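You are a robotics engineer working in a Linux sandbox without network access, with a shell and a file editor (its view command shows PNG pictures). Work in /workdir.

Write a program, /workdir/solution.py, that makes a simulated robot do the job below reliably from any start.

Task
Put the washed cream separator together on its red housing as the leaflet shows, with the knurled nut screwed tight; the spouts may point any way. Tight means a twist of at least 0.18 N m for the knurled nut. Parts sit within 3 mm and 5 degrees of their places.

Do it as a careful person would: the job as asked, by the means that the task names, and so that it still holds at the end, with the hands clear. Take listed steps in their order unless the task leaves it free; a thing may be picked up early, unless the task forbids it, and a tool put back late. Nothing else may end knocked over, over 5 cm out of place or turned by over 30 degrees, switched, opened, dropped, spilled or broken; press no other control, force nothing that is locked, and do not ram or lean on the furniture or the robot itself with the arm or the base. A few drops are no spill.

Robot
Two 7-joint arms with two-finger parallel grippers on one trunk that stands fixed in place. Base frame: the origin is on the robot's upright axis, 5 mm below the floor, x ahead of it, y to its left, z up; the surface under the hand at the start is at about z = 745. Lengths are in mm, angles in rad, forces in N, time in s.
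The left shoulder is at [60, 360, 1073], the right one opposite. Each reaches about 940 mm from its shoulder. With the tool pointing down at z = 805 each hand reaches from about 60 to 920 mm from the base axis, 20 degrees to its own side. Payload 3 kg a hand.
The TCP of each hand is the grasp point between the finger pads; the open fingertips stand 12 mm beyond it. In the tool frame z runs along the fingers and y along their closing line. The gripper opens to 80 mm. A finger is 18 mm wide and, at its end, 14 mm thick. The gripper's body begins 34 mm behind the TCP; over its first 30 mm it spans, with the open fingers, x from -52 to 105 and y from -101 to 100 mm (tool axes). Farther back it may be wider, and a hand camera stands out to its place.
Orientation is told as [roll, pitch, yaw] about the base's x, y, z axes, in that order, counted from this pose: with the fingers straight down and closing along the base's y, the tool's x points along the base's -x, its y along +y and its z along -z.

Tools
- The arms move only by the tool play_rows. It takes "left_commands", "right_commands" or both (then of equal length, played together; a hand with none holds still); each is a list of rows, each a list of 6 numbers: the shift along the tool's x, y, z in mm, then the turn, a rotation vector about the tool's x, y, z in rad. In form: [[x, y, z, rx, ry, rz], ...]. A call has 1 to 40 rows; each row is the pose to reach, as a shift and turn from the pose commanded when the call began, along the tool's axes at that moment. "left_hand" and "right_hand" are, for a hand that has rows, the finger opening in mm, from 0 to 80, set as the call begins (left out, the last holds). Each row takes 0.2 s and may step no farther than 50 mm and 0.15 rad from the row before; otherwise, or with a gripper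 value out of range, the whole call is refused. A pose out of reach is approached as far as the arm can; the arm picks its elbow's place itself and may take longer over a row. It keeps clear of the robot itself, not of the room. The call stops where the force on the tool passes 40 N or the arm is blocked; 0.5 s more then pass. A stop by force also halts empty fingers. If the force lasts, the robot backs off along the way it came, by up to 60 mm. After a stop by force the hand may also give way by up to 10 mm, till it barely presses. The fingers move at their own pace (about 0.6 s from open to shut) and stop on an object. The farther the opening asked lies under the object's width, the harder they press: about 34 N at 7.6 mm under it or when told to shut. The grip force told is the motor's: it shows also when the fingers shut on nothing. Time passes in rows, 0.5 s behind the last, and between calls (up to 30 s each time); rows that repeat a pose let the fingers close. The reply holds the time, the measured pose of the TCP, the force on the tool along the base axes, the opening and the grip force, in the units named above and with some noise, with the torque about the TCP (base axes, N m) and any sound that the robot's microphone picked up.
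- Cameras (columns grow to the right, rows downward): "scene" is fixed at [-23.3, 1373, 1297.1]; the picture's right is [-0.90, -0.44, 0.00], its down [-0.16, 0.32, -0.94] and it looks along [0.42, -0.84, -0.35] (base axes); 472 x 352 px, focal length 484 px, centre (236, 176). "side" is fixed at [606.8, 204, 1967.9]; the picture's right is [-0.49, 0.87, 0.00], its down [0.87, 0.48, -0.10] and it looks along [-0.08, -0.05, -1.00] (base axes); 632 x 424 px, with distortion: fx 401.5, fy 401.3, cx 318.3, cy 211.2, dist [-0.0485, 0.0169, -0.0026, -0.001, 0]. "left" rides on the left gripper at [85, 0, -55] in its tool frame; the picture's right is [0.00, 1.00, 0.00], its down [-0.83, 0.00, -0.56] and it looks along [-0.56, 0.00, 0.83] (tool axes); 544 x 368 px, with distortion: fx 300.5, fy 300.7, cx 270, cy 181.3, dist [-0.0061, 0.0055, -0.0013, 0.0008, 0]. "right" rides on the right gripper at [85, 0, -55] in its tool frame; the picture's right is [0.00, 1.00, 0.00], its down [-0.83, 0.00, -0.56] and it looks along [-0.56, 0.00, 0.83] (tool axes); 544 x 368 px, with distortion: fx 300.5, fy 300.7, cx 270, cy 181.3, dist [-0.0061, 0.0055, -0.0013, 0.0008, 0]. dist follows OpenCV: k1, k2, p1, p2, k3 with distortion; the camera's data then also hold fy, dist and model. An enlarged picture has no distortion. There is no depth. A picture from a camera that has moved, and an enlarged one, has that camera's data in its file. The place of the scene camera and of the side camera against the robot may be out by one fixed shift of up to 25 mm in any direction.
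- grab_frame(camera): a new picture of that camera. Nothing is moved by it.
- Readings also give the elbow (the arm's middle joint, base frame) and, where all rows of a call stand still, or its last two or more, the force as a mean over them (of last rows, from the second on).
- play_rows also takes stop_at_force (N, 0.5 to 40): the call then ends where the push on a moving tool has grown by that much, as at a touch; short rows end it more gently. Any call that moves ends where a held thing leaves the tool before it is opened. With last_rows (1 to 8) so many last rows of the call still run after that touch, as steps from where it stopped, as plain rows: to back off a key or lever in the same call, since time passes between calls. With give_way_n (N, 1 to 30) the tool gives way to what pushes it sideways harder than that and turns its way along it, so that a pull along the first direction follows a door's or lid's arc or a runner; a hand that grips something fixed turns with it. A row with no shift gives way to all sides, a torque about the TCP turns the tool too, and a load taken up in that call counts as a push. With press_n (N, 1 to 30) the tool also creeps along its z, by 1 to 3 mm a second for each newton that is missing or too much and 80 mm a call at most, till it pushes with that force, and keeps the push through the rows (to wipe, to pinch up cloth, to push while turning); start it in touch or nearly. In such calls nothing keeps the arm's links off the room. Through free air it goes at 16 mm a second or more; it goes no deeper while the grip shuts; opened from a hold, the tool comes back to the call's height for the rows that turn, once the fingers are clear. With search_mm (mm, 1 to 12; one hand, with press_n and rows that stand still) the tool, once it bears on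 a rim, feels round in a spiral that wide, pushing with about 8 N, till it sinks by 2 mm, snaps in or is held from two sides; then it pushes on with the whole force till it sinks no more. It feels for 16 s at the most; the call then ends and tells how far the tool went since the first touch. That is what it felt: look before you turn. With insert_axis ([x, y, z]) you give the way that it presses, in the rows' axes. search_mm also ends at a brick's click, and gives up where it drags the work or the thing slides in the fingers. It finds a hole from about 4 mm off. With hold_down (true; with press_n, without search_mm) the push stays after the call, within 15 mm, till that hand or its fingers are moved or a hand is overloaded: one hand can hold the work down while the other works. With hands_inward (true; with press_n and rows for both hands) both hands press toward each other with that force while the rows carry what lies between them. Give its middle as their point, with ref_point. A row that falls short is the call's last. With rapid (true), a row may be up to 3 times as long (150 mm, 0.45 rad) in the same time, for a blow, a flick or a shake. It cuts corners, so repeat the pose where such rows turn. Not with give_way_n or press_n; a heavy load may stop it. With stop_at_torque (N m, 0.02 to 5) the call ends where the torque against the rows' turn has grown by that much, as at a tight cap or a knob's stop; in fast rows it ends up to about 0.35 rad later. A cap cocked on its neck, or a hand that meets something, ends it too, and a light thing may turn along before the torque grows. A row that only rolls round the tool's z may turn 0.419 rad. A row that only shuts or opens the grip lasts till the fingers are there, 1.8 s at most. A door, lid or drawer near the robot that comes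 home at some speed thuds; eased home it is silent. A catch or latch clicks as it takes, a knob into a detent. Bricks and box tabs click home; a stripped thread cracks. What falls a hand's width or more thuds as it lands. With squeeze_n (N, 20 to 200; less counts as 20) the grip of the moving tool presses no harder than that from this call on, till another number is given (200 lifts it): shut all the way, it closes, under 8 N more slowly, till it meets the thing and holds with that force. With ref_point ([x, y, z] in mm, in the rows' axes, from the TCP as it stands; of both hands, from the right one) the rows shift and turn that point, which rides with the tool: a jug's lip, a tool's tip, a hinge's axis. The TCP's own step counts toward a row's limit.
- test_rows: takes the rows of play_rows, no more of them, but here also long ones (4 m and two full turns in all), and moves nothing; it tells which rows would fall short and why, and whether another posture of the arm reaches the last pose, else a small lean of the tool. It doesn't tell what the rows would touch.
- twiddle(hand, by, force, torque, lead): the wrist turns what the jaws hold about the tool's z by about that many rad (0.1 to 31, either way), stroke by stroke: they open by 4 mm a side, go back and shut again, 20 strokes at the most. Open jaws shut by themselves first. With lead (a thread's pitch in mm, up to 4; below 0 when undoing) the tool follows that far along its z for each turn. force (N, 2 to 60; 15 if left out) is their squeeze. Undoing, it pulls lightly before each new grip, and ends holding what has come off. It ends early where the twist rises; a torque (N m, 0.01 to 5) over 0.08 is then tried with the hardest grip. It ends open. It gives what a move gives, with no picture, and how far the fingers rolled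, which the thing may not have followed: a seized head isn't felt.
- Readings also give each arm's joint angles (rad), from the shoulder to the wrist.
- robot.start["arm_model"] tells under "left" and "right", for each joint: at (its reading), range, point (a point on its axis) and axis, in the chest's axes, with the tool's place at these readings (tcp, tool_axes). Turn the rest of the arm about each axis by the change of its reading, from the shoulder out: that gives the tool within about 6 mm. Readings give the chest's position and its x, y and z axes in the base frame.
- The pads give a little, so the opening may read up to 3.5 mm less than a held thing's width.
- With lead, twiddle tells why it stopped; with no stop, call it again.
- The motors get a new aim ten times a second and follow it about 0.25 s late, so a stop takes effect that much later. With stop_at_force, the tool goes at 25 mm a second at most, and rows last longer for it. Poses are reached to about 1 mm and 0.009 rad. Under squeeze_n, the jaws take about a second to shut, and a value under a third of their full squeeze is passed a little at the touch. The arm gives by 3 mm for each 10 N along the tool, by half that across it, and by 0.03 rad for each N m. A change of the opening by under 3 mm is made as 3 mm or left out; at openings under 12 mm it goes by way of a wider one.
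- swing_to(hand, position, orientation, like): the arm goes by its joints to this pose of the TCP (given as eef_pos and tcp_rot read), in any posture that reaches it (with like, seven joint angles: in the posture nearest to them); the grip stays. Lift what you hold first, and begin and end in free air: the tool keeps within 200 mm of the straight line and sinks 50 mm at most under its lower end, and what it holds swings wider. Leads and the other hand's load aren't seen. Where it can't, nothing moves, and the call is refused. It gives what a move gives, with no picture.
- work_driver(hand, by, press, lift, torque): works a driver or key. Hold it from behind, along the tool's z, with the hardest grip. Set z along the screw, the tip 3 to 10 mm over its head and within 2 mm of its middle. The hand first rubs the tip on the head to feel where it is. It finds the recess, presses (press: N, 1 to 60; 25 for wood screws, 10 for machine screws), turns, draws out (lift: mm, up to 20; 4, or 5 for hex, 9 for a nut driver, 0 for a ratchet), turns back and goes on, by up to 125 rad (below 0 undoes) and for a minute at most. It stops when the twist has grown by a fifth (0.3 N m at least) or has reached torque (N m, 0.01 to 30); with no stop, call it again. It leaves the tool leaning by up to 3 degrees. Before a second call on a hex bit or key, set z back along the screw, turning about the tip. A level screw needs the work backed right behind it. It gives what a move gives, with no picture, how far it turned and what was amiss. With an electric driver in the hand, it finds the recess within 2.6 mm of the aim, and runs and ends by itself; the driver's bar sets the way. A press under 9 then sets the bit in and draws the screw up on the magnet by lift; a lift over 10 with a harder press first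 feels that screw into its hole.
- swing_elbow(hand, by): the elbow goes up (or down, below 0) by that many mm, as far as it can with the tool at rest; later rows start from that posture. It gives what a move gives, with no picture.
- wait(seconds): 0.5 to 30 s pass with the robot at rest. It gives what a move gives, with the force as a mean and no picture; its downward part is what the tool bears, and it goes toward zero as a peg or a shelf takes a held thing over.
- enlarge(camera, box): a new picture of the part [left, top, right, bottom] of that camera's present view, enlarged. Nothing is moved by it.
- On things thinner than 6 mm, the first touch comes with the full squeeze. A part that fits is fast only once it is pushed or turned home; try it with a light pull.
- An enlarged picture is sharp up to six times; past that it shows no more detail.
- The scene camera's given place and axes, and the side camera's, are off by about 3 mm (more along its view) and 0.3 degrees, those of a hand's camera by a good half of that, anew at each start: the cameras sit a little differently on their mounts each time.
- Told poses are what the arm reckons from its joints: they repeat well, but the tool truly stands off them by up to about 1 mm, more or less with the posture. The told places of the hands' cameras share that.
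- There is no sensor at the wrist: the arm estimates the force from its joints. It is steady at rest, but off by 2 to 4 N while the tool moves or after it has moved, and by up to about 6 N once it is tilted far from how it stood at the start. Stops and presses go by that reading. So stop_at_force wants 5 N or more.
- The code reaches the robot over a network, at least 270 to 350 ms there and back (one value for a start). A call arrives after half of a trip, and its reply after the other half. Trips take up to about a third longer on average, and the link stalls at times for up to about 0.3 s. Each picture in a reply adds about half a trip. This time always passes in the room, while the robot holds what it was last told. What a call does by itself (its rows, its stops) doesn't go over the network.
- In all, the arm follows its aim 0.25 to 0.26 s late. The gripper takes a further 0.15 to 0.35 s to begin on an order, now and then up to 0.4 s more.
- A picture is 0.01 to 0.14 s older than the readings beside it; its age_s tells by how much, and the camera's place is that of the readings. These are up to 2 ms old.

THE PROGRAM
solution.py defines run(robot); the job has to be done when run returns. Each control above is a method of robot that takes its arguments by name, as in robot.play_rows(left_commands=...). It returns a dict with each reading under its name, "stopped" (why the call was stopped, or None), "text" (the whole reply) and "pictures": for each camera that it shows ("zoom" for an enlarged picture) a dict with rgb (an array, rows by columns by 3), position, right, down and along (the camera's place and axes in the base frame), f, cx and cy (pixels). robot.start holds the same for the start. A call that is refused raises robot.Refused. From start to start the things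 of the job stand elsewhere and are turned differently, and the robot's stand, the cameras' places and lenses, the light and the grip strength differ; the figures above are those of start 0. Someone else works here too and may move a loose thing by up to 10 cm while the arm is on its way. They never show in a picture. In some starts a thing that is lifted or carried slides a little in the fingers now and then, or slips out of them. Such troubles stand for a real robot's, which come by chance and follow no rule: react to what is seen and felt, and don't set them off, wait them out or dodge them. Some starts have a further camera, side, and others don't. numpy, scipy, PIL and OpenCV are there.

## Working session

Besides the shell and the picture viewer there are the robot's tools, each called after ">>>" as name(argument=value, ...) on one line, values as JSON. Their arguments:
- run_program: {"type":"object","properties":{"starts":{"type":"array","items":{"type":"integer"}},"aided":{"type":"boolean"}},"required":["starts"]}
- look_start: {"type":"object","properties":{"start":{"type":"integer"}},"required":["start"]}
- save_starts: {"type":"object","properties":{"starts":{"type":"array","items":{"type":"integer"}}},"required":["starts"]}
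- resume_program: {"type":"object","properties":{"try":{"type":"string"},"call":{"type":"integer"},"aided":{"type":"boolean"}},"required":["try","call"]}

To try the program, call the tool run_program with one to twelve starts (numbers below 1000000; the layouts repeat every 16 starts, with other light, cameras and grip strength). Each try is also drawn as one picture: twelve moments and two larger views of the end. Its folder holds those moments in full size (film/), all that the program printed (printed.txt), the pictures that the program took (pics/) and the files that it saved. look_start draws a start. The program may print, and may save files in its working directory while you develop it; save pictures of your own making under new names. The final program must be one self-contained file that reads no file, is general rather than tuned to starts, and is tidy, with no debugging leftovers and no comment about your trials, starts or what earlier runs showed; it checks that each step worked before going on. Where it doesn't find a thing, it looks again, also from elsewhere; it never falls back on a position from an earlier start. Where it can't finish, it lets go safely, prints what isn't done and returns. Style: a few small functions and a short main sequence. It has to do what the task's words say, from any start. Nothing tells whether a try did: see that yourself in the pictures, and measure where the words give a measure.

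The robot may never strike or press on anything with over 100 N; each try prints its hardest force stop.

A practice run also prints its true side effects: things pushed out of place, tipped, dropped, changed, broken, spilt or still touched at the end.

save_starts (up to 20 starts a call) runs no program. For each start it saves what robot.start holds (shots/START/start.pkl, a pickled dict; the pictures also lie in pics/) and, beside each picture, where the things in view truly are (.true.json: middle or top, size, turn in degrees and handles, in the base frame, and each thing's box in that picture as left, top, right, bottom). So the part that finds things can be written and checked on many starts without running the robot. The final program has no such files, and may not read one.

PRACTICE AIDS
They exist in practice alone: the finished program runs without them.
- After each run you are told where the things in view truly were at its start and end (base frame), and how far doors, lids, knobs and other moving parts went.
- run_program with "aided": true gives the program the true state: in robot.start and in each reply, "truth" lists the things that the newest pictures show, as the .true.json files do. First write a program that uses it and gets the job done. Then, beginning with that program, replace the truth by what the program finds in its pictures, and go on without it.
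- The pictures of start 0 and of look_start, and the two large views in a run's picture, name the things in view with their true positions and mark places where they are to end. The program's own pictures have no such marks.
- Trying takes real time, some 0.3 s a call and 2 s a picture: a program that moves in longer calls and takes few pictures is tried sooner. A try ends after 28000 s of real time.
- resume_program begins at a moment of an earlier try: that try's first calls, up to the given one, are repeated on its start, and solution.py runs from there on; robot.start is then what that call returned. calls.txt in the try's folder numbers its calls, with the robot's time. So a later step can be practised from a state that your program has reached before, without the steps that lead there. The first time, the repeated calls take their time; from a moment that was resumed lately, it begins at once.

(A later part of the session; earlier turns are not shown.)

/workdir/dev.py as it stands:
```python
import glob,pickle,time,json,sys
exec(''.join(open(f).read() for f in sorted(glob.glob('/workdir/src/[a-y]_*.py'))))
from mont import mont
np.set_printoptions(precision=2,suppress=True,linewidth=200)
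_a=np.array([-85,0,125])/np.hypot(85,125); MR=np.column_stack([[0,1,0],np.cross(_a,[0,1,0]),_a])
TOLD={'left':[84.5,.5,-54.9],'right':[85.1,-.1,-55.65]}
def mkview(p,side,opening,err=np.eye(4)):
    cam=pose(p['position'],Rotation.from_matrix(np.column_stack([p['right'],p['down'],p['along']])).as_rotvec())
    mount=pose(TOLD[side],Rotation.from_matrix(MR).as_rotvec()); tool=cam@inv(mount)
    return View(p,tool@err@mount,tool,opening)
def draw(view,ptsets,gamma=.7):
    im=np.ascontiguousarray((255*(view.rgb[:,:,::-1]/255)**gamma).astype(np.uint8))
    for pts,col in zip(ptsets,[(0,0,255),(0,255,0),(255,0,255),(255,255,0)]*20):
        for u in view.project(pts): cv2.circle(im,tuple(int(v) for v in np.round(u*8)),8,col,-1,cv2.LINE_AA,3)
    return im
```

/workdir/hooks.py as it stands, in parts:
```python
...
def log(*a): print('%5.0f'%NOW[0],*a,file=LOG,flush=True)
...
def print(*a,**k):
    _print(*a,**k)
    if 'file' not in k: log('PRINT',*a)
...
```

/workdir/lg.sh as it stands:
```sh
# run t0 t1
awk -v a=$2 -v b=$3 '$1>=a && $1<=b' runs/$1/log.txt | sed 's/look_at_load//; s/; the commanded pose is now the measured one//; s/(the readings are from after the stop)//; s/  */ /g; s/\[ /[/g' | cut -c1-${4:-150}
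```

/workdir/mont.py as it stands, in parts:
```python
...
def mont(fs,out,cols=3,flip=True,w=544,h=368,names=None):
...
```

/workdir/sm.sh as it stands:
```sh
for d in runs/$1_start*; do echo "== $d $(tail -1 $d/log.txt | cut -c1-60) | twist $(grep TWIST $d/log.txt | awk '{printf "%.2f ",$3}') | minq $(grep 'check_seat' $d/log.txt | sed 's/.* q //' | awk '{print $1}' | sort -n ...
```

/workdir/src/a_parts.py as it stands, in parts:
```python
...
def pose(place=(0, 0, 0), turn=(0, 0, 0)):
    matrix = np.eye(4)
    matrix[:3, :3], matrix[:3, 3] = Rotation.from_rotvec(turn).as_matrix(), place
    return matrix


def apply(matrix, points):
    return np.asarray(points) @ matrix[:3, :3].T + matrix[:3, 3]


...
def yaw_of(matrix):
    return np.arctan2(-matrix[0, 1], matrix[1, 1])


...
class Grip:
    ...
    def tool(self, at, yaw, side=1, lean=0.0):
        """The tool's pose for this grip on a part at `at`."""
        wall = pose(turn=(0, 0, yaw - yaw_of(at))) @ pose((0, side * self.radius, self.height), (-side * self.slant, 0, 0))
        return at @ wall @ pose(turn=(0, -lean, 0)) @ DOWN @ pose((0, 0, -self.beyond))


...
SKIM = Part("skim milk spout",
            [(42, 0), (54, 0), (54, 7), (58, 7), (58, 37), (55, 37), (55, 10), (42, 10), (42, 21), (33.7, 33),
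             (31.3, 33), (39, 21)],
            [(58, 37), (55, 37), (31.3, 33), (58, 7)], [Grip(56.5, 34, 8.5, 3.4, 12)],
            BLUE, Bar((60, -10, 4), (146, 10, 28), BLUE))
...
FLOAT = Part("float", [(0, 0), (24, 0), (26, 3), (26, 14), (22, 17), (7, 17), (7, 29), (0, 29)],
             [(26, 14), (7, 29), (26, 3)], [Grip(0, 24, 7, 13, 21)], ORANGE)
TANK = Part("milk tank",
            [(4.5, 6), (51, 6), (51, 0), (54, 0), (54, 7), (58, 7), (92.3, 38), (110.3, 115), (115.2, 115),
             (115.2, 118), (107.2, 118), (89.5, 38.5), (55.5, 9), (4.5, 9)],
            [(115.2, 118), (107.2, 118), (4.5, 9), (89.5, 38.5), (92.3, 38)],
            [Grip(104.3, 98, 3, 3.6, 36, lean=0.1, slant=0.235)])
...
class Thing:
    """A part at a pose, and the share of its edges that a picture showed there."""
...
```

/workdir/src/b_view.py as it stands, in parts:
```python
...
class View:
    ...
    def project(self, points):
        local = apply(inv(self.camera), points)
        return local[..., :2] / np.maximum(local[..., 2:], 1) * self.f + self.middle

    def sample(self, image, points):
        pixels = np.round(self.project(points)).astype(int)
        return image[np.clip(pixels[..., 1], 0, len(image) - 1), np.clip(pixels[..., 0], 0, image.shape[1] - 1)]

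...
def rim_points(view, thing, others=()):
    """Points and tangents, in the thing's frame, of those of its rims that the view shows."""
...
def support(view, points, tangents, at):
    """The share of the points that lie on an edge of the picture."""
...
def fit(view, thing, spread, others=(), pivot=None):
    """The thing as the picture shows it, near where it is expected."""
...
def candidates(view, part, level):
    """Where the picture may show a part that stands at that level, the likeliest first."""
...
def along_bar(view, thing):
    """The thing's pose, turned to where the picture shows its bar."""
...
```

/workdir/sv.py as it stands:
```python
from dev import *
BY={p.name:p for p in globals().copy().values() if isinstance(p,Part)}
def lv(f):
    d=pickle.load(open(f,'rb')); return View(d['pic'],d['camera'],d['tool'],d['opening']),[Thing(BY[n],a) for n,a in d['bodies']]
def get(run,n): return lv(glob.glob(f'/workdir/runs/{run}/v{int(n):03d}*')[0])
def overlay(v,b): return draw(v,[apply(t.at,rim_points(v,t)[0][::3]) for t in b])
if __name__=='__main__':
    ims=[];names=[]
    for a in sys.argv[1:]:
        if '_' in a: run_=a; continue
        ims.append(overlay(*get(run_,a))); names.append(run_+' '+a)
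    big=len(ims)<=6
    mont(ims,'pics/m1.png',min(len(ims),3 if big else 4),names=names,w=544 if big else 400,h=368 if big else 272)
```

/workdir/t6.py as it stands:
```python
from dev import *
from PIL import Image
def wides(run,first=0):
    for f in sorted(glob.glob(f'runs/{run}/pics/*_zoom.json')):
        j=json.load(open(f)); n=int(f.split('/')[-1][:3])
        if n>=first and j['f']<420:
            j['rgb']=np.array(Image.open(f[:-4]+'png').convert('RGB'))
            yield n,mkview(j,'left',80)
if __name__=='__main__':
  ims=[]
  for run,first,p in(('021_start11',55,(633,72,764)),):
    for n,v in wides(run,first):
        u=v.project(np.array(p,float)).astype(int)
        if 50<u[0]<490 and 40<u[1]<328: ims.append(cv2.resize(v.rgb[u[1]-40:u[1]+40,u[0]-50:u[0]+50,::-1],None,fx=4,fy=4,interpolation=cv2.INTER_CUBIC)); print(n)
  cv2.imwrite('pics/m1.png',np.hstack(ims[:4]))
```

```bash
cd /workdir && sh sm.sh 022 | cut -c1-230; grep -h "tank" runs/022_start22/log.txt | sed 's/  */ /g' | head -12 | cut -c1-130; grep -h ENTER runs/022*/log.txt | awk '{printf "%s ",$NF}'; echo; grep -h " fold" runs/022*/log.txt | awk '{printf "%s ",$5}' | cut -c1-200; echo; grep -h " fold" runs/022_start19/log.txt | head -4
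```

```text
== runs/022_start19   893   fold left took 1.9 None [ 0.1 -0.3 -0.3] [-0.  -0.8  | twist 0.38  | minq 0.75 0.78 0.78 
 276 TROUBLE right stopped in row 6 (right hand): the held thing left the tool [ 525.7 -532.7 786.9] goal [ 662.9 -232.3 942.4] [-0.1 -1.4 0.8] 0.0 [-0.1 0.4 -0.2 2.4 0.2 0.3 -0.1]
== runs/022_start20   881   fold left took 1.9 None [-0.1  0.5  0.2] [-0.  -0.8  | twist 0.35  | minq 0.75 0.77 0.80 
 350 TROUBLE left stopped in row 6 (left hand): the held thing left the tool [477.5 538.8 831.1] goal [477.8 539. 830.7] [-1.5 0.6 0.9] 0.0 [-0. 0.2 -0.3 2.5 0.2 0.4 -0.1]
== runs/022_start21   855   fold left took 1.8 None [-0.1  0.  -0.2] [-0.  -0.8  | twist 0.34  | minq 0.81 0.84 0.88 
== runs/022_start22   912   fold left took 1.9 None [-0.2 -0.2  0.4] [-0.  -0.8  | twist 0.39  | minq 0.82 0.83 0.83 
== runs/022_start23   887   fold left took 1.8 None [-0.5  0.6 -0.2] [-0.  -0.8  | twist 0.36  | minq 0.78 0.80 0.82 
== runs/022_start24   876   fold left took 1.7 None [ 0.   0.4 -0.4] [-0.  -0.8  | twist 0.33  | minq 0.83 0.83 0.86 
== runs/022_start25   854   fold left took 2.0 None [-0.4  0.   0.3] [-0.  -0.8  | twist 0.40  | minq 0.83 0.83 0.88 
== runs/022_start26   884   fold left took 1.9 None [-0.4 -0.3  0.1] [-0.  -0.8  | twist 0.38  | minq 0.80 0.82 0.83 
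== runs/022_start27  1013   fold left took 1.8 None [-0.3  0.6  0.2] [-0.  -0.8  | twist 0.34  | minq 0.27 0.40 0.77 
 405 TROUBLE left stopped in row 6 (left hand): the force on the tool passed its limit at 59 N [755. 37.1 904.1] goal [754. 37.9 901.7] [-3. 0.5 3.7] 37.2 [ 0.4 0.9 0.1 1.2 -0.1 1.1 0.1]
 482 RELAY right [559.1 48.4] cost 0.35
== runs/022_start28   979   fold left took 1.8 None [ 0.1  0.5 -0.4] [-0.  -0.8  | twist 0.33  | minq 0.13 0.71 0.79 
 386 RELAY right [ 572.4 -175.5] cost 4.49
 415 TROUBLE right stopped in row 6 (right hand): the held thing left the tool [ 782.9 -276.9 775.5] goal [ 569.6 -176.6 776.6] [-0.1 -0.6 0.4] 0.0 [ 0.1 0.9 0.1 1.7 0. 0.3 -0.3]
 867 TROUBLE left stopped in row 12 (left hand): the force on the tool passed its limit at 49 N [648.8 136. 789. ] goal [ 725.9 19.1 1012.7] [-4.5 1.3 -2.8] 12.4 [ 0.2 0.6 0.1 2. -0.1 0.3 0. ]
== runs/022_start29   868   fold left took 2.0 None [ 0.   0.1 -0.2] [-0.  -0.8  | twist 0.32  | minq 0.71 0.74 0.79 
== runs/022_start30   841   fold left took 5.0 None [ 0.1  0.  -0.3] [-0.  -0.8  | twist 0.33  | minq 0.76 0.80 0.84 
 908 PRINT Stopped: the milk tank could not be put in its place. Not done: milk tank
0.7 0.5 0.9 1.0 0.9 0.6 0.6 1.4 0.3 1.1 0.5 1.2 0.3 0.3 1.0 0.5 0.6 0.5 0.5 0.7 0.6 0.5 0.8 0.8 0.7 0.6 1.0 0.6 0.5 0.8 0.9 1.6 0.5 0.5 1.1 0.5 0.6 0.4 0.6 0.9 0.6 0.5 0.5 0.6 0.8 0.6 0.2 
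1.8 2.0 1.9 1.7 1.9 5.5 1.7 1.9 1.8 1.7 1.8 2.7 1.7 1.7 1.8 1.9 1.8 1.7 1.9 1.8 1.9 2.0 1.9 1.8 1.9 1.7 1.9 1.9 2.0 1.8 1.7 3.1 1.9 1.7 1.8 1.9 2.6 1.8 2.0 1.9 1.8 5.4 1.7 1.8 1.9 1.7 1.9 1.9 5.5 1.8 

   31   fold left took 1.8 None [0.1 0.5 0.3] [-0.  -0.8 -0.1  2.6 -0.   1.3 -0.1]
  100   fold right took 2.0 None [-0.2  0.  -0.2] [ 0.  -0.8  0.1  2.6  0.   1.3  0.1]
  142   fold left took 1.9 None [-0.2  0.   0.1] [-0.  -0.8 -0.1  2.6 -0.   1.3 -0.1]
  378   fold right took 1.7 None [-0.5 -0.1 -0.1] [ 0.  -0.8  0.1  2.6  0.   1.3  0.1]
```

```bash
cd /workdir && grep "float \|ENTER\|float chamber" runs/022_start20/log.txt | tail -16 | sed 's/  */ /g' | cut -c1-130
```

```text
 781 ENTER float chamber True 0.6
 784 v99 look_at_load<lower_on_seat float chamber [532.3 23.8 926.2] tilt 0.3 d [ 0. -0.2 0.1] q 0.91 op 3.6
 789 v100 check_seat<bring float chamber [532. 23.8 925.8] tilt 0.3 d [-1.1 -0.6 1. ] q 0.85 op 13.6
 789 SEAT float chamber True cpu 63
 789 PLAN float [344.2 364.2] ('left', 'cost 0.95', 'rolls 0.00 0.00', 'lean 0.20')
 794 v101 approach<take float [344.8 365.2 749.8] tilt 0.0 d [ 0.6 1. -0.4] q 0.94 op 20.6
 806 v102 look_at_load<take float [344.4 365.2 771.1] tilt 0.9 d [-0.2 0.3 -0.5] q 0.96 op 12.6
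 813 v103 look_at_load<line_up float [532.9 24.1 988. ] tilt 0.3 d [-0. -0. -0.1] q 0.93 op 12.6
 813 v103 follow_rim<line_up float chamber [532.2 24. 924.9] tilt 0.0 d [0.3 0.2 0. ] q 0.89 op 12.6
 824 v104 look_at_load<lower_on_seat float [531.6 23.9 936.1] tilt 0.0 d [-0.2 0.3 0.3] q 0.95 op 12.6
 828 v105 check_seat<bring float [531.8 23.3 935.3] tilt 0.2 d [-0.4 -0.8 0.4] q 0.93 op 20.6
 828 SEAT float True cpu 65
 831 v106 follow_rim<measure_stack float chamber [532.4 23.8 924.9] tilt 0.0 d [ 0.2 -0.2 0. ] q 0.82 op 79.7
 856 v109 follow_rim<line_up float chamber [532.4 23.8 924.9] tilt 0.0 d [0. 0. 0.] q 0.00 op 2.8
 863 v110 follow_rim<line_up float chamber [532.4 23.8 924.9] tilt 0.0 d [0. 0. 0.] q 0.00 op 2.8
 869 ENTER milk tank True 1.4
```

```bash
cd /workdir && sh lg.sh 022_start20 863 880 130; cat > t7.py <<'EOF'
from t6 import *
ims=[];names=[]
for n,v in wides('022_start22'):
    t=Thing(TANK,pose((882,389,747))); pts,tg=rim_points(v,t)
    u=v.project(np.array((882,389,865.)))
    if len(pts)>20:
        c=candidates(v,TANK,747)
        print(n,u,len(pts),'%.2f'%support(v,pts,tg,t.at),[(x.at[:2,3].round(),round(x.support,2)) for x in c[:2]],v.tool[:3,3])
        ims.append(draw(v,[apply(t.at,pts[::3])])); names.append(str(n))
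mont(ims[:6],'pics/m1.png',3,names=names,w=544,h=368)
from sv import get
v,b=get('022_start20',106); print(fit(v,Thing(FLOAT,pose((532,23,935.3))),(2,2,0.5,0,0,0),b).at[:3,3])
EOF
python t7.py
```

```text
 863 feel left 0.5 [-0.3 0.1 -0.3] [-1.1 1.3 -2.7]
 863 v110 <line_up milk tank [532.4 24.7 971.8] tilt 0.1 d [-0.3 0.3 0.3] q 0.76 op 2.8
 863 v110 <line_up milk tank [532.3 24.7 971.7] tilt 0.2 d [-0.4 0.2 0.2] q 0.77 op 2.8
 863 v110 <line_up milk tank [532.3 24.7 971.7] tilt 0.2 d [-0.4 0.2 0.2] q 0.77 op 2.8
 863 v110 follow_rim<line_up float chamber [532.4 23.8 924.9] tilt 0.0 d [0. 0. 0.] q 0.00 op 2.8
 869 feel left -0.4 [-0.6 -0.4 -0.4] [-0.3 0. -3.9]
 869 v111 <enter_rim milk tank [531.1 23.9 964. ] tilt 0.5 d [-1.2 0.4 -0.4] q 0.86 op 2.8
 869 ENTER milk tank True 1.4
 871 feel left 0.9 [0.1 -0.4 0.5] [-1.7 0.6 0.1]
 871 v112 <lower_on_seat milk tank [531.4 23.7 962.6] tilt 0.2 d [-0. -0.1 0.3] q 0.85 op 2.8
 871 v112 <lower_on_seat milk tank [531.2 23.5 962.6] tilt 0.4 d [-0.2 -0.3 0.3] q 0.84 op 2.8
 871 v112 <lower_on_seat milk tank [531.3 23.4 962.5] tilt 0.3 d [-0.1 -0.4 0.2] q 0.87 op 2.8
 878 v113 check_seat<bring milk tank [531.6 22.9 961.8] tilt 0.4 d [-0.9 -0.9 0.9] q 0.80 op 35.8
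 878 SEAT milk tank True cpu 75
 878 PRINT The separator is put together.
10 [259.12 411.26] 114 0.30 [(array([574., 158.]), np.float64(0.36)), (array([286., 225.]), np.float64(0.31))] [ 400.23  379.56 1144.33]
17 [397.14 282.02] 183 0.36 [(array([574., 159.]), np.float64(0.33)), (array([575., -40.]), np.float64(0.32))] [ 639.88  249.73 1144.53]
41 [600.52 366.09] 124 0.65 [(array([576.,  64.]), np.float64(0.33)), (array([ 750., -102.]), np.float64(0.29))] [ 639.39 -219.81 1146.05]
66 [ 86.91 279.47] 180 0.63 [(array([880., 387.]), np.float64(0.68)), (array([806., 764.]), np.float64(0.28))] [ 600.    560.85 1144.62]
86 [565.27 407.79] 66 0.98 [(array([ 752., -101.]), np.float64(0.29)), (array([898., -28.]), np.float64(0.25))] [750.4  -13.82 943.66]
144 [541.92 382.31] 111 0.79 [(array([ 752., -101.]), np.float64(0.33)), (array([818.,  -5.]), np.float64(0.2))] [749.15 -15.37 975.45]
174 [541.31 385.75] 108 0.77 [(array([ 752., -101.]), np.float64(0.32)), (array([820.,  91.]), np.float64(0.21))] [749.33 -14.85 974.42]
201 [542.23 383.35] 110 0.87 [(array([ 753., -101.]), np.float64(0.31)), (array([727.,  48.]), np.float64(0.22))] [750.94 -13.93 974.84]
226 [540.68 386.79] 109 0.83 [(array([ 752., -101.]), np.float64(0.31)), (array([805.,  39.]), np.float64(0.21))] [750.08 -14.5  976.1 ]
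247 [518.19 347.52] 120 0.79 [(array([ 752., -101.]), np.float64(0.3)), (array([831.,  96.]), np.float64(0.22))] [751.03 -14.35 977.2 ]
268 [294.52 579.1 ] 95 0.02 [(array([547., 366.]), np.float64(0.0))] [631.97 374.69 828.75]
300 [560.46 407.07] 68 0.78 [(array([ 752., -101.]), np.float64(0.27)), (array([817.,  94.]), np.float64(0.21))] [750.05 -13.74 959.52]
432 [679.27 321.37] 86 0.00 [(array([845., 106.]), np.float64(0.31)), (array([ 753., -102.]), np.float64(0.3))] [761.76 -67.83 988.72]
462 [258.   402.18] 91 0.04 [(array([574., 163.]), np.float64(0.33)), (array([853., 132.]), np.float64(0.25))] [698.18   6.45 989.96]
469 [267.99 454.91] 96 0.04 [(array([747., 120.]), np.float64(0.18)), (array([682., -13.]), np.float64(0.15))] [698.79   6.14 937.76]
472 [282.45 466.83] 94 0.07 [(array([751.,  86.]), np.float64(0.16)), (array([614.,  68.]), np.float64(0.12))] [698.69   6.14 932.05]
474 [282.17 471.69] 92 0.02 [(array([746., 109.]), np.float64(0.18)), (array([614., 109.]), np.float64(0.16))] [698.81   6.31 928.11]
492 [586.16 325.07] 113 0.18 [(array([898., -91.]), np.float64(0.28)), (array([749.,  78.]), np.float64(0.28))] [735.89  42.02 989.05]
498 [606.8  342.76] 89 0.09 [(array([750.,  77.]), np.float64(0.27)), (array([ 888., -101.]), np.float64(0.19))] [736.57  42.1  971.01]
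533 [259.08 410.33] 115 0.36 [(array([285., 225.]), np.float64(0.33)), (array([450., 585.]), np.float64(0.29))] [ 399.1   379.35 1146.81]
535 [396.13 281.53] 183 0.40 [(array([829., -84.]), np.float64(0.2)), (array([688.,  -1.]), np.float64(0.19))] [ 640.7   250.21 1147.07]
541 [600.89 362.9 ] 127 0.66 [(array([ 749., -101.]), np.float64(0.29)), (array([753.,  64.]), np.float64(0.25))] [ 639.39 -221.37 1148.78]
552 [ 88.77 278.61] 180 0.68 [(array([882., 385.]), np.float64(0.56)), (array([653., 642.]), np.float64(0.3))] [ 600.71  560.24 1146.48]
[531.23  23.64 935.8 ]
```

View /workdir/pics/m1.png

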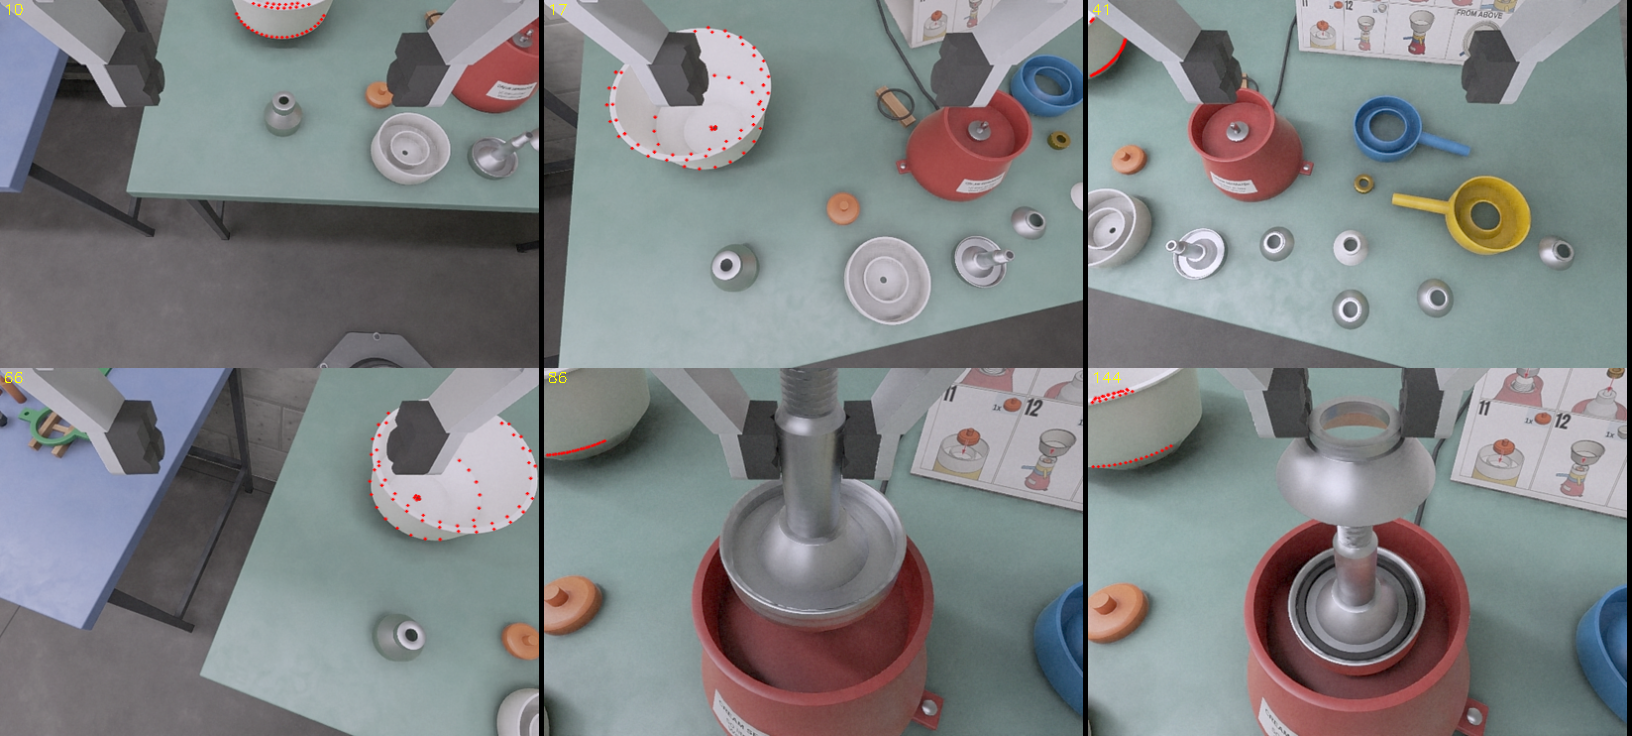

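```bash
cd /workdir && cat > t7.py <<'EOF'
from t6 import *
for n,v in wides('022_start22'):
    if n in(17,66,535,552):
        t=fit(v,Thing(TANK,pose((882,389,747))),(4,4,6,0,0,0)); pts,tg=rim_points(v,t)
        print(n,t.at[:3,3],t.support,[(r,round(support(v,pts[m],tg[m],t.at),2),m.sum()) for r in (115.2,107.2,4.5,89.5,92.3) for m in [abs(np.hypot(*pts[:,:2].T)-r)<.1]], np.percentile(v.sample(v.rgb,apply(t.at,pts[abs(np.hypot(*pts[:,:2].T)-107.2)<.1]))[:,1],(5,50,95)))
EOF
python t7.py; for d in runs/02[012]_start*; do echo "$(basename $d) $(grep ' v.*milk tank' $d/log.txt | sed 's/.* q //' | awk '{printf "%s ",$1}' | cut -c1-100)"; done | awk 'NF>1'
```

```text
17 [881.21 386.44 745.42] 0.8087431693989071 [(115.2, 0.98, np.int64(63)), (107.2, 0.52, np.int64(61)), (4.5, 0.0, np.int64(14)), (89.5, 0.78, np.int64(23)), (92.3, 1.0, np.int64(22))] [168. 183. 193.]
66 [881.63 386.83 746.09] 0.8932584269662921 [(115.2, 0.98, np.int64(58)), (107.2, 0.75, np.int64(59)), (4.5, 0.0, np.int64(15)), (89.5, 0.86, np.int64(21)), (92.3, 1.0, np.int64(25))] [167.  177.  184.1]
535 [881.47 386.68 745.08] 0.8087431693989071 [(115.2, 1.0, np.int64(63)), (107.2, 0.52, np.int64(60)), (4.5, 0.0, np.int64(14)), (89.5, 0.76, np.int64(25)), (92.3, 1.0, np.int64(21))] [146. 164. 172.]
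552 [881.45 386.76 745.81] 0.9664804469273743 [(115.2, 0.98, np.int64(62)), (107.2, 0.95, np.int64(58)), (4.5, 0.0, np.int64(15)), (89.5, 0.9, np.int64(20)), (92.3, 1.0, np.int64(24))] [179.7 189.5 197. ]
020_start10 0.92 0.94 0.93 0.93 0.94 0.93 0.93 0.90 0.94 0.91 0.94 0.92 0.94 0.91 0.95 0.92 
020_start11 0.97 
020_start12 0.91 0.92 0.92 0.85 0.85 0.86 0.92 
020_start13 0.95 0.94 0.91 0.81 0.83 0.82 0.81 0.81 0.81 0.80 0.80 0.80 0.90 
020_start14 0.95 0.89 0.85 0.84 0.85 0.88 0.84 0.85 0.81 0.79 0.79 0.79 0.86 
020_start15 0.93 0.91 0.83 0.84 0.83 0.77 0.77 0.79 0.75 0.75 0.75 0.82 0.82 0.83 0.85 
020_start3 0.96 0.94 0.93 0.94 0.93 0.93 0.92 
020_start4 0.97 
020_start5 0.98 0.96 0.97 0.93 0.89 0.95 0.93 
020_start7 0.89 
020_start8 0.90 
020_start9 0.93 0.96 0.97 0.90 0.85 0.83 0.86 0.90 0.96 
021_start10 0.92 0.93 0.85 0.81 0.81 0.81 0.84 0.82 0.84 0.85 0.85 0.85 0.87 
021_start11 0.97 
021_start16 0.89 0.97 0.92 0.84 0.85 0.87 0.89 0.84 0.85 0.84 0.92 
021_start17 0.96 0.96 0.90 0.85 0.84 0.84 0.82 0.82 0.81 0.88 0.93 
021_start18 0.97 0.94 0.91 0.87 0.87 0.87 0.93 
021_start4 0.96 0.86 0.94 0.86 0.79 0.76 0.80 0.86 0.86 
021_start7 0.90 0.92 0.90 0.74 0.78 0.82 0.78 0.78 0.78 0.79 0.84 0.79 0.92 
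021_start8 0.92 0.90 0.84 0.84 0.85 0.80 0.80 0.82 0.79 0.79 0.78 0.80 0.79 0.79 0.88 
022_start19 0.96 0.96 0.92 0.93 0.92 0.98 0.97 0.94 
022_start20 0.90 0.86 0.84 0.84 0.84 0.82 0.84 0.82 0.76 0.77 0.77 0.86 0.85 0.84 0.87 0.80 
022_start21 0.97 0.96 0.93 0.87 0.91 0.91 0.91 0.96 
022_start23 0.94 0.99 0.86 0.83 0.83 0.83 0.89 0.84 0.84 0.84 0.90 0.95 
022_start24 0.94 0.97 0.87 0.82 0.82 0.82 0.84 0.82 0.83 0.87 0.81 0.81 0.81 0.89 
022_start25 0.94 0.94 0.92 0.91 0.88 0.95 0.94 0.95 
022_start26 0.95 0.96 0.89 0.91 0.93 0.92 0.90 0.95 
022_start27 0.95 0.92 0.82 0.83 0.83 0.76 0.76 0.80 0.83 0.83 0.83 0.83 0.83 0.82 0.88 0.82 
022_start28 0.94 0.93 0.88 0.96 0.91 0.96 0.99 0.96 
022_start29 0.95 0.92 0.86 0.80 0.80 0.83 0.84 0.85 0.85 0.85 0.84 0.85 0.81 0.87 0.87 0.90 
022_start30 0.99 0.91 0.81 0.83 0.83 0.81 0.82 0.82 0.84 0.88 0.89 0.88 0.86 0.92 
```

```bash
cd /workdir && grep -n "PRINT" runs/022_start2[578]/log.txt | cut -c1-110; sh lg.sh 022_start27 385 440 150
```

```text
runs/022_start25/log.txt:60:  136 PRINT rubber ring: it does not show on its seat
runs/022_start25/log.txt:231:  850 PRINT The separator is put together.
runs/022_start27/log.txt:74:  179 PRINT cone disc: it does not show on its seat
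runs/022_start27/log.txt:131:  405 PRINT bowl hood: stopped in row 6 (left hand): the force on the tool passed
runs/022_start27/log.txt:272: 1008 PRINT The separator is put together.
runs/022_start28/log.txt:139:  415 PRINT knurled nut: stopped in row 6 (right hand): the held thing left the t
runs/022_start28/log.txt:210:  770 PRINT float chamber: the float chamber does not show in the fingers
runs/022_start28/log.txt:246:  867 PRINT float: stopped in row 12 (left hand): the force on the tool passed it
runs/022_start28/log.txt:278:  975 PRINT The separator is put together.
 385 v59 <take bowl hood [588.9 474.7 762.4] tilt 0.3 d [-0.2 -0.1 0.2] q 0.95 op 37.0
 393 v60 <line_up bowl hood [753.5 37.6 939.2] tilt 0.3 d [-0.1 0.1 -0.1] q 0.89 op 37.2
 393 v60 follow_rim<line_up housing [754.8 37.7 740. ] tilt 0.0 d [1.3 -0.4 0. ] q 0.98 op 37.2
 405 TROUBLE left stopped in row 6 (left hand): the force on the tool passed its limit at 59 N [755. 37.1 904.1] goal [754. 37.9 901.7] [-3. 0.5 3.7] 
 405 PRINT bowl hood: stopped in row 6 (left hand): the force on the tool passed its limit at 59 N 
 405 v61 <free_hand bowl hood [754.2 37.9 844.6] tilt 1.0 d [-1.1 0.5 0.2] q 0.95 op 37.2
 415 v62 <set_down bowl hood [562.9 350.2 762.1] tilt 0.6 d [0.8 0.1 -0.2] q 0.95 op 37.2
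 419 feel left 1.0 [-0.4 -0.2 1. ] [-0.9 0.6 2.8]
 427 fold left took 2.0 None [-0.8 0.4 0.1] [-0. -0.8 -0.1 2.6 -0. 1.3 -0.1]
 433 v63 follow_rim<measure_stack housing [754. 38. 740.] tilt 0.0 d [-0.7 0.3 0. ] q 0.99 op 79.7
 433 v64 check_seat<look_again bowl hood [747.7 34.5 841.7] tilt 3.9 d [-6.3 -3.5 -1.3] q 0.27 op 79.7
 433 v64 check_seat<look_again bowl hood [745.3 31.9 836. ] tilt 12.3 d [-8.8 -6.2 -13. ] q 0.40 op 79.7
 433 SEAT bowl hood False cpu 46
 440 fold right took 1.9 None [-0.4 0. 0.2] [0. -0.8 0.1 2.6 0. 1.3 0.1]
```

```bash
cd /workdir && sh lg.sh 022_start28 755 775 140; sh lg.sh 022_start28 840 890 150; grep "PLAN.*spout\|check_seat.*spout" runs/022_start28/log.txt | cut -c1-140; python sv.py 022_start28 $(awk '$1>=755 && $1<=890 && $2 ~ /^v/ {print substr($2,2)}' runs/022_start28/log.txt | uniq | sed -n '1,2p;11,14p')
```

```text
 760 feel left 0.2 [-0.2 -0. 0.1] [1. 0.2 -1.6]
 764 v98 <take float chamber [558.1 127.8 762. ] tilt 0.3 d [-0.1 0.1 -0.2] q 0.96 op 3.4
 770 v99 <line_up float chamber [746.1 -14.8 948.8] tilt 1.1 d [-0.4 0.1 0.3] q 0.06 op 3.8
 770 v99 <line_up float chamber [746.2 -9.3 942.7] tilt 4.6 d [-0.3 5.5 -5.8] q 0.08 op 3.8
 770 v99 <line_up float chamber [741.1 14.2 914.3] tilt 27.1 d [-5.4 29.1 -34.2] q 0.21 op 3.8
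 770 PRINT float chamber: the float chamber does not show in the fingers
 770 v100 <free_hand float chamber [747.1 -13.8 948.1] tilt 1.6 d [0.6 1. -0.4] q 0.11 op 3.8
 770 v100 <free_hand float chamber [748.6 -10.2 944.1] tilt 5.0 d [2.1 4.5 -4.4] q 0.13 op 3.8
 770 v100 <free_hand float chamber [730.8 17.3 910.4] tilt 30.9 d [-15.7 32. -38.2] q 0.17 op 3.8
 841 feel left 0.5 [-0.1 0.4 1.3] [-0.3 0. 2. ]
 841 v109 <lower_on_seat float chamber [746.6 -12.7 916.7] tilt 0.2 d [-0. 0.1 0.1] q 0.97 op 3.1
 846 v110 check_seat<bring float chamber [745.9 -12.6 916. ] tilt 0.5 d [-1.7 0.8 0.3] q 0.97 op 14.0
 846 SEAT float chamber True cpu 68
 846 PLAN float [550.7 301.3] ('left', 'cost 0.72', 'rolls 0.00 0.00', 'lean 0.10')
 850 fold right took 1.6 None [-0.1 0.2 0.2] [0. -0.8 0.1 2.6 0. 1.3 0.1]
 855 v111 approach<take float [549.9 300.8 740.6] tilt 0.0 d [-0.8 -0.5 1. ] q 0.95 op 21.2
 859 feel left -0.4 [-0.6 -0.1 -0.6] [-1.2 0.5 -0.6]
 867 v112 <take float [549.3 300.4 762.9] tilt 0.7 d [-0.2 0.5 -0. ] q 0.97 op 12.4
 867 TROUBLE left stopped in row 12 (left hand): the force on the tool passed its limit at 49 N [648.8 136. 789. ] goal [725.9 19.1 1012.7] [-4.5 1.3 
 867 PRINT float: stopped in row 12 (left hand): the force on the tool passed its limit at 49 N 
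 867 v113 <free_hand float [650.4 135. 758.1] tilt 3.2 d [-0.1 0.1 0.1] q 0.97 op 12.4
 877 v114 <set_down float [519.6 404.4 763.9] tilt 0.7 d [0.2 0. -0.2] q 0.97 op 12.4
 880 feel left 0.6 [0. 0.2 0.7] [-0.8 -2. 0.8]
 889 SCAN [548.8 136. ] 2 cpu 70
 889 PLAN float [521.7 404.7] ('left', 'cost 0.75', 'rolls 0.25 0.25', 'lean 0.10')
  642 PLAN skim milk spout [ 884.  -181.3] ('right', 'cost 1.79', 'rolls 0.44 -0.07', 'lean 0.30')
  694   v89 check_seat<bring skim milk spout [745.9 -13.1 848.2] tilt 0.4 d [-1.   0.1  0.5] q 0.99 op 12.2
  694 PLAN cream spout [ 770.5 -452.9] ('right', 'cost 0.56', 'rolls 0.57 -0.43', 'lean 0.00')
  742   v96 check_seat<bring cream spout [746.7 -13.3 878.2] tilt 0.4 d [0.2 0.2 0.4] q 0.97 op 14.0
```

View /workdir/pics/m1.png

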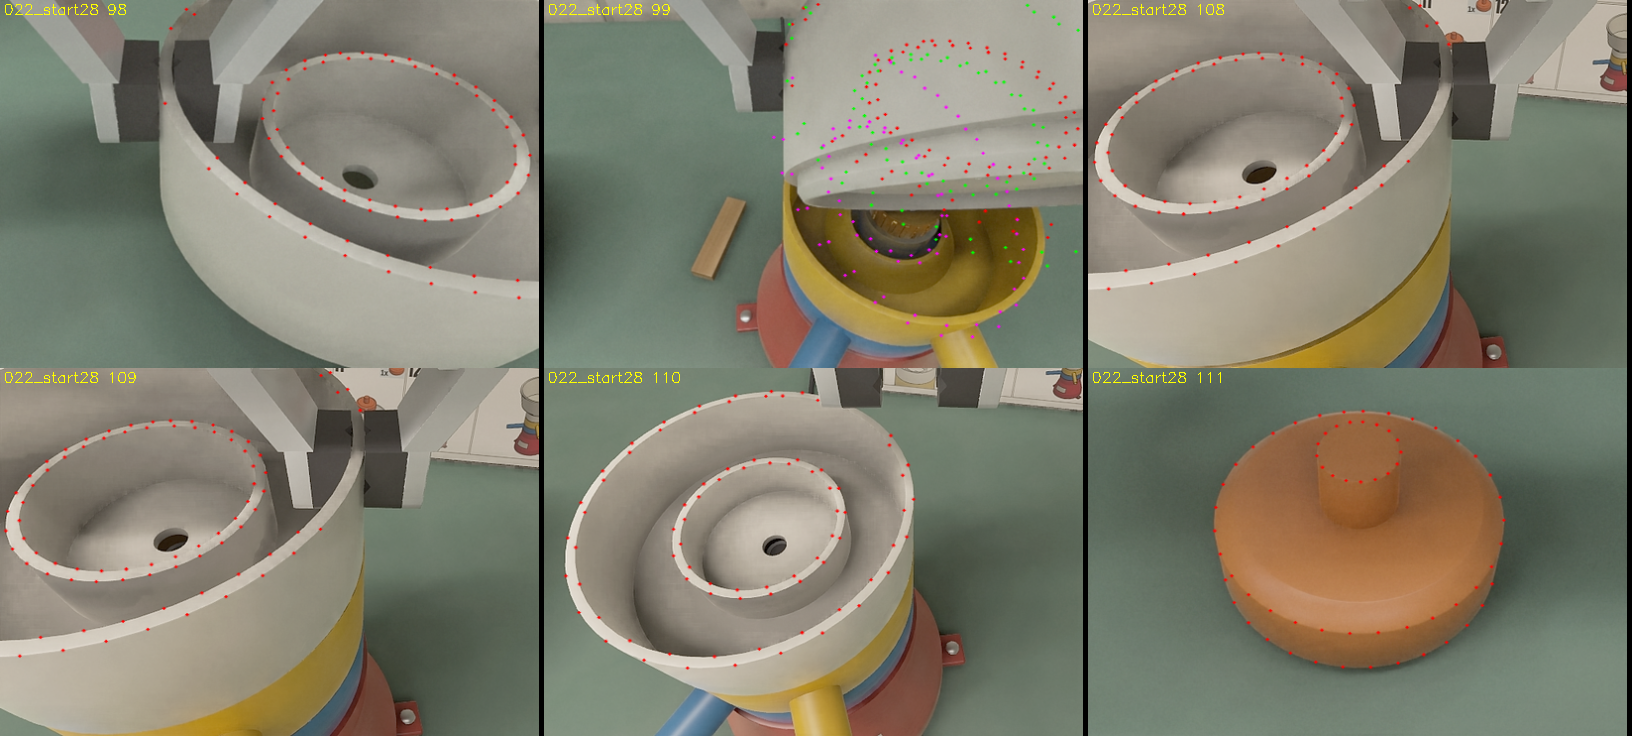

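```bash
cd /workdir && cat > t7.py <<'EOF'
from t6 import *
from sv import get
import re
ims=[];names=[]
for n,v in wides('022_start28'):
    if n>70: break
    t=Thing(SKIM,pose((884,-181,740))); pts,tg=rim_points(v,t)
    if len(pts)>60:
        t.at=along_bar(v,t); print(n,len(pts),np.degrees(yaw_of(t.at)))
        ims.append(draw(v,[apply(t.at,t.part.points)],1)); names.append(str(n))
print(np.degrees(yaw_of(get('022_start28',89)[1][0].at)))
for r,k in(('022_start25',136),('022_start27',179)):
    for l in open(f'runs/{r}/log.txt'):
        if k-8<=int(l[:5])<=k+12 and ' v' in l: print(re.sub(' +',' ',l[:150]),end='')
        if int(l[:5])==k and 'check_seat' in l: n=int(l.split()[1][1:])
    v,b=get(r,n); ims.append(draw(v,[apply(t.at,rim_points(v,t)[0][::3]) for t in b],1)); names.append(r)
mont(ims[:6],'pics/m1.png',3,names=names,w=544,h=368)
EOF
python t7.py
```

```text
11 82 -0.0
20 207 -59.197157556317826
28 213 103.13240312354819
57 211 100.26761414789408
61 166 100.26761414789408
-16.03579326902733
 132 v26 look_at_load<lower_on_seat rubber ring [691.9 -5.4 878. ] tilt 0.4 d [ 0.1 -0.3 -0.3] q 0.99 op 5.3
 136 v27 check_seat<bring rubber ring [691.7 -5.1 847.5] tilt 2.8 d [ 0.8 -0.2 1.8] q 0.97 op 12.4
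 136 v27 check_seat<bring rubber ring [691.7 -5.1 847.5] tilt 3.1 d [ 0.8 -0.2 -4.2] q 0.96 op 12.4
 147 v28 follow_rim<measure_stack housing [691.3 -5.5 746.7] tilt 0.0 d [ 0.3 -0.6 0. ] q 0.98 op 80.0
 147 v29 check_seat<look_again rubber ring [691.9 -6.2 845.4] tilt 0.5 d [ 0.6 -0.7 -0.3] q 0.83 op 80.0
 174 v32 look_at_load<lower_on_seat cone disc [755.7 37.9 860.8] tilt 0.4 d [ 0.4 -0.1 -0.1] q 0.88 op 27.8
 179 v33 check_seat<bring cone disc [754.2 38.5 844.4] tilt 1.9 d [-0.6 0.6 2.4] q 0.77 op 41.8
 179 v33 check_seat<bring cone disc [754.2 38.5 844.4] tilt 1.9 d [-0.5 0.6 -3.6] q 0.77 op 41.8
 191 v34 follow_rim<measure_stack housing [753.8 38. 740. ] tilt 0.0 d [-1. 0.1 0. ] q 0.99 op 79.9
 191 v35 check_seat<look_again cone disc [753.5 38.2 842.8] tilt 1.5 d [-0.3 0.2 0.8] q 0.88 op 79.9
```

View /workdir/pics/m1.png

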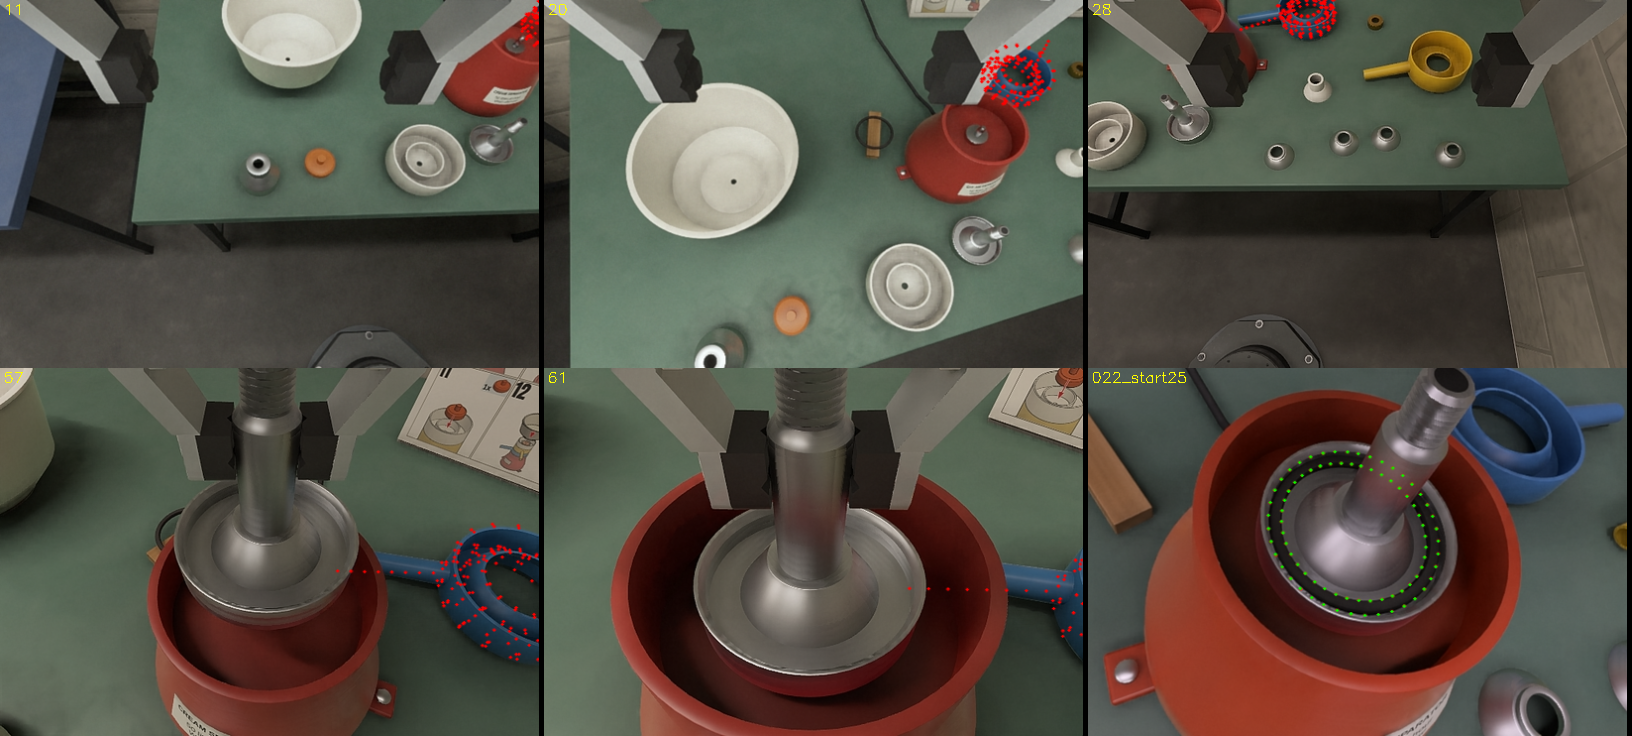

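```bash
cd /workdir && tail -32 runs/022_start20/calls.txt | tr '\n' ';'; cat > solution.py <<'EOF'
def run(robot):
    for i in range(3):
        r = robot.grab_frame(camera="scene")
        print([(t['name'], t['centre'], t['yaw']) for t in r.get('truth', []) if t['name'] in ('float', 'float chamber', 'milk tank')] if isinstance(r.get('truth'), list) else str(r.get('truth'))[:600])
        robot.wait(seconds=20)
EOF
```

```text
483 824.0 s enlarge;484 826.0 s play_rows;485 828.2 s play_rows;486 828.5 s enlarge;487 830.6 s play_rows;488 831.0 s enlarge;489 836.0 s play_rows;490 836.3 s enlarge;491 838.5 s play_rows;492 839.6 s play_rows;493 842.9 s play_rows;494 845.0 s play_rows;495 847.0 s play_rows;496 847.3 s enlarge;497 854.3 s play_rows;498 855.5 s play_rows;499 855.8 s enlarge;500 858.8 s play_rows;501 860.1 s play_rows;502 862.6 s play_rows;503 862.9 s enlarge;504 865.9 s play_rows;505 867.1 s play_rows;506 868.9 s play_rows;507 869.1 s enlarge;508 871.4 s play_rows;509 871.7 s enlarge;510 875.2 s play_rows;511 877.6 s play_rows;512 877.9 s enlarge;513 881.3 s play_rows;514 883.2 s swing_to;
```

>>> resume_program(try="022_start20", call=490, aided=true)

```text
start 20: the program ran to its end; ended at 901 s after 6 calls; force stops 0; side effects: none; picture: runs/023_start20/film.png
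truly, at the start (base frame, mm): bowl base middle [306.0, 76.0, 793.0], turned -177.0 degrees; rubber ring middle [604.0, 181.0, 764.0], turned -86.0 degrees; cone disc middle [430.0, -114.0, 759.0], turned 138.0 degrees; cone disc middle [332.0, -140.0, 759.0], turned 21.0 degrees; cone disc middle [375.0, -241.0, 759.0], turned -114.0 degrees; cone disc middle [316.0, -384.0, 759.0], turned 146.0 degrees; necked disc middle [435.0, 160.0, 766.0], turned -99.0 degrees; bowl hood middle [477.0, 539.0, 781.0], turned -139.0 degrees; skim milk spout middle [651.0, -149.0, 768.0], turned 1.0 degrees; cream spout middle [544.0, -447.0, 772.0], turned -98.0 degrees; float chamber middle [455.0, 269.0, 771.0], turned -101.0 degrees; float middle [345.0, 365.0, 764.0], turned -91.0 degrees; milk tank middle [714.0, 408.0, 809.0], turned -32.0 degrees; knurled nut middle [419.0, 96.0, 756.0], turned -180.0 degrees; ring rest middle [604.0, 181.0, 756.0], turned 4.0 degrees
truly, at the end (base frame, mm): bowl base middle [532.0, 25.0, 886.0], turned -12.0 degrees; rubber ring middle [532.0, 25.0, 851.0], turned 7.0 degrees; cone disc middle [532.0, 25.0, 861.0], turned -64.0 degrees; cone disc middle [531.0, 25.0, 867.0], turned 174.0 degrees; cone disc middle [531.0, 25.0, 873.0], turned 60.0 degrees; cone disc middle [531.0, 25.0, 879.0], turned 0.0 degrees; necked disc middle [531.0, 25.0, 892.0], turned 98.0 degrees; bowl hood middle [532.0, 25.0, 884.0], turned -46.0 degrees; skim milk spout middle [570.0, 48.0, 876.0], turned 33.0 degrees; cream spout middle [549.0, -16.0, 910.0], turned -69.0 degrees; float chamber middle [532.0, 24.0, 947.0], turned -138.0 degrees; float middle [532.0, 24.0, 950.0], turned -127.0 degrees; milk tank middle [714.0, 408.0, 809.0],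 turned -32.0 degrees; knurled nut middle [532.0, 25.0, 921.0], turned -21.0 degrees; ring rest middle [604.0, 181.0, 756.0], turned 4.0 degrees
[('float chamber', [532.0, 24.0, 947.0], -138.0), ('float', [532.0, 24.0, 950.0], -127.0), ('milk tank', [714.0, 408.0, 809.0], -32.0)]
[('float chamber', [532.0, 24.0, 947.0], -138.0), ('float', [532.0, 24.0, 950.0], -127.0), ('milk tank', [714.0, 408.0, 809.0], -32.0)]
[('float chamber', [532.0, 24.0, 947.0], -138.0), ('float', [532.0, 24.0, 950.0], -127.0), ('milk tank', [714.0, 408.0, 809.0], -32.0)]
```

```bash
cd /workdir && cat > t7.py <<'EOF'
from sv import *
T={19:(-90,59),20:(33,-69),21:(-87,51),22:(-47,-168),23:(-50,-45),24:(-2,62),25:(-66,45),26:(-39,-90),27:(-51,-159),28:(151,-156),29:(-82,173),30:(-48,-148)}
for s,t in T.items():
    o=[]
    for l in open(f'runs/022_start{s}/log.txt'):
        if 'check_seat' in l and 'spout' in l: o.append(round(np.degrees(yaw_of(get(f'022_start{s}',l.split()[1][1:])[1][0].at))))
    print(s,t,o)
EOF
python t7.py; sh lg.sh 022_start20 831 858 130; python sv.py 022_start20 106 108 109 110 111 113
```

```text
19 (-90, 59) [-90, 62]
20 (33, -69) [33, -70]
21 (-87, 51) [-87, 52]
22 (-47, -168) [-8, -167]
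23 (-50, -45) [-46, 5]
24 (-2, 62) [-78, 65]
25 (-66, 45) [-11, 44]
26 (-39, -90) [-40, 3]
27 (-51, -159) [-52, -158]
28 (151, -156) [-16, -165]
29 (-82, 173) [-82, 174]
30 (-48, -148) [-46, -147]
 831 v106 follow_rim<measure_stack float chamber [532.4 23.8 924.9] tilt 0.0 d [0.2 -0.2 0. ] q 0.82 op 79.7
 836 v107 approach<take milk tank [713.1 408. 750.1] tilt 0.0 d [-0.6 0.5 1.5] q 0.86 op 35.9
 843 feel left -0.4 [-0.4 -0.3 -0. ] [0.5 1.8 0.1]
 847 v108 <take milk tank [710.8 406.1 772.3] tilt 0.7 d [-2.3 -1.2 0.1] q 0.84 op 2.8
 847 v108 <take milk tank [710.8 406.1 772.3] tilt 0.7 d [-2.3 -1.2 0.1] q 0.84 op 2.8
 847 v108 <take milk tank [710.8 406.1 772.3] tilt 0.7 d [-2.3 -1.2 0.1] q 0.84 op 2.8
 856 v109 <line_up milk tank [532.3 22.9 987.5] tilt 0.1 d [-0. -0.1 -0.2] q 0.82 op 2.8
 856 v109 <line_up milk tank [532.3 22.9 987.5] tilt 0.1 d [-0. -0.1 -0.2] q 0.84 op 2.8
 856 v109 <line_up milk tank [532.4 23. 987.5] tilt 0.1 d [0. -0.1 -0.2] q 0.82 op 2.8
 856 v109 follow_rim<line_up float chamber [532.4 23.8 924.9] tilt 0.0 d [0. 0. 0.] q 0.00 op 2.8
```

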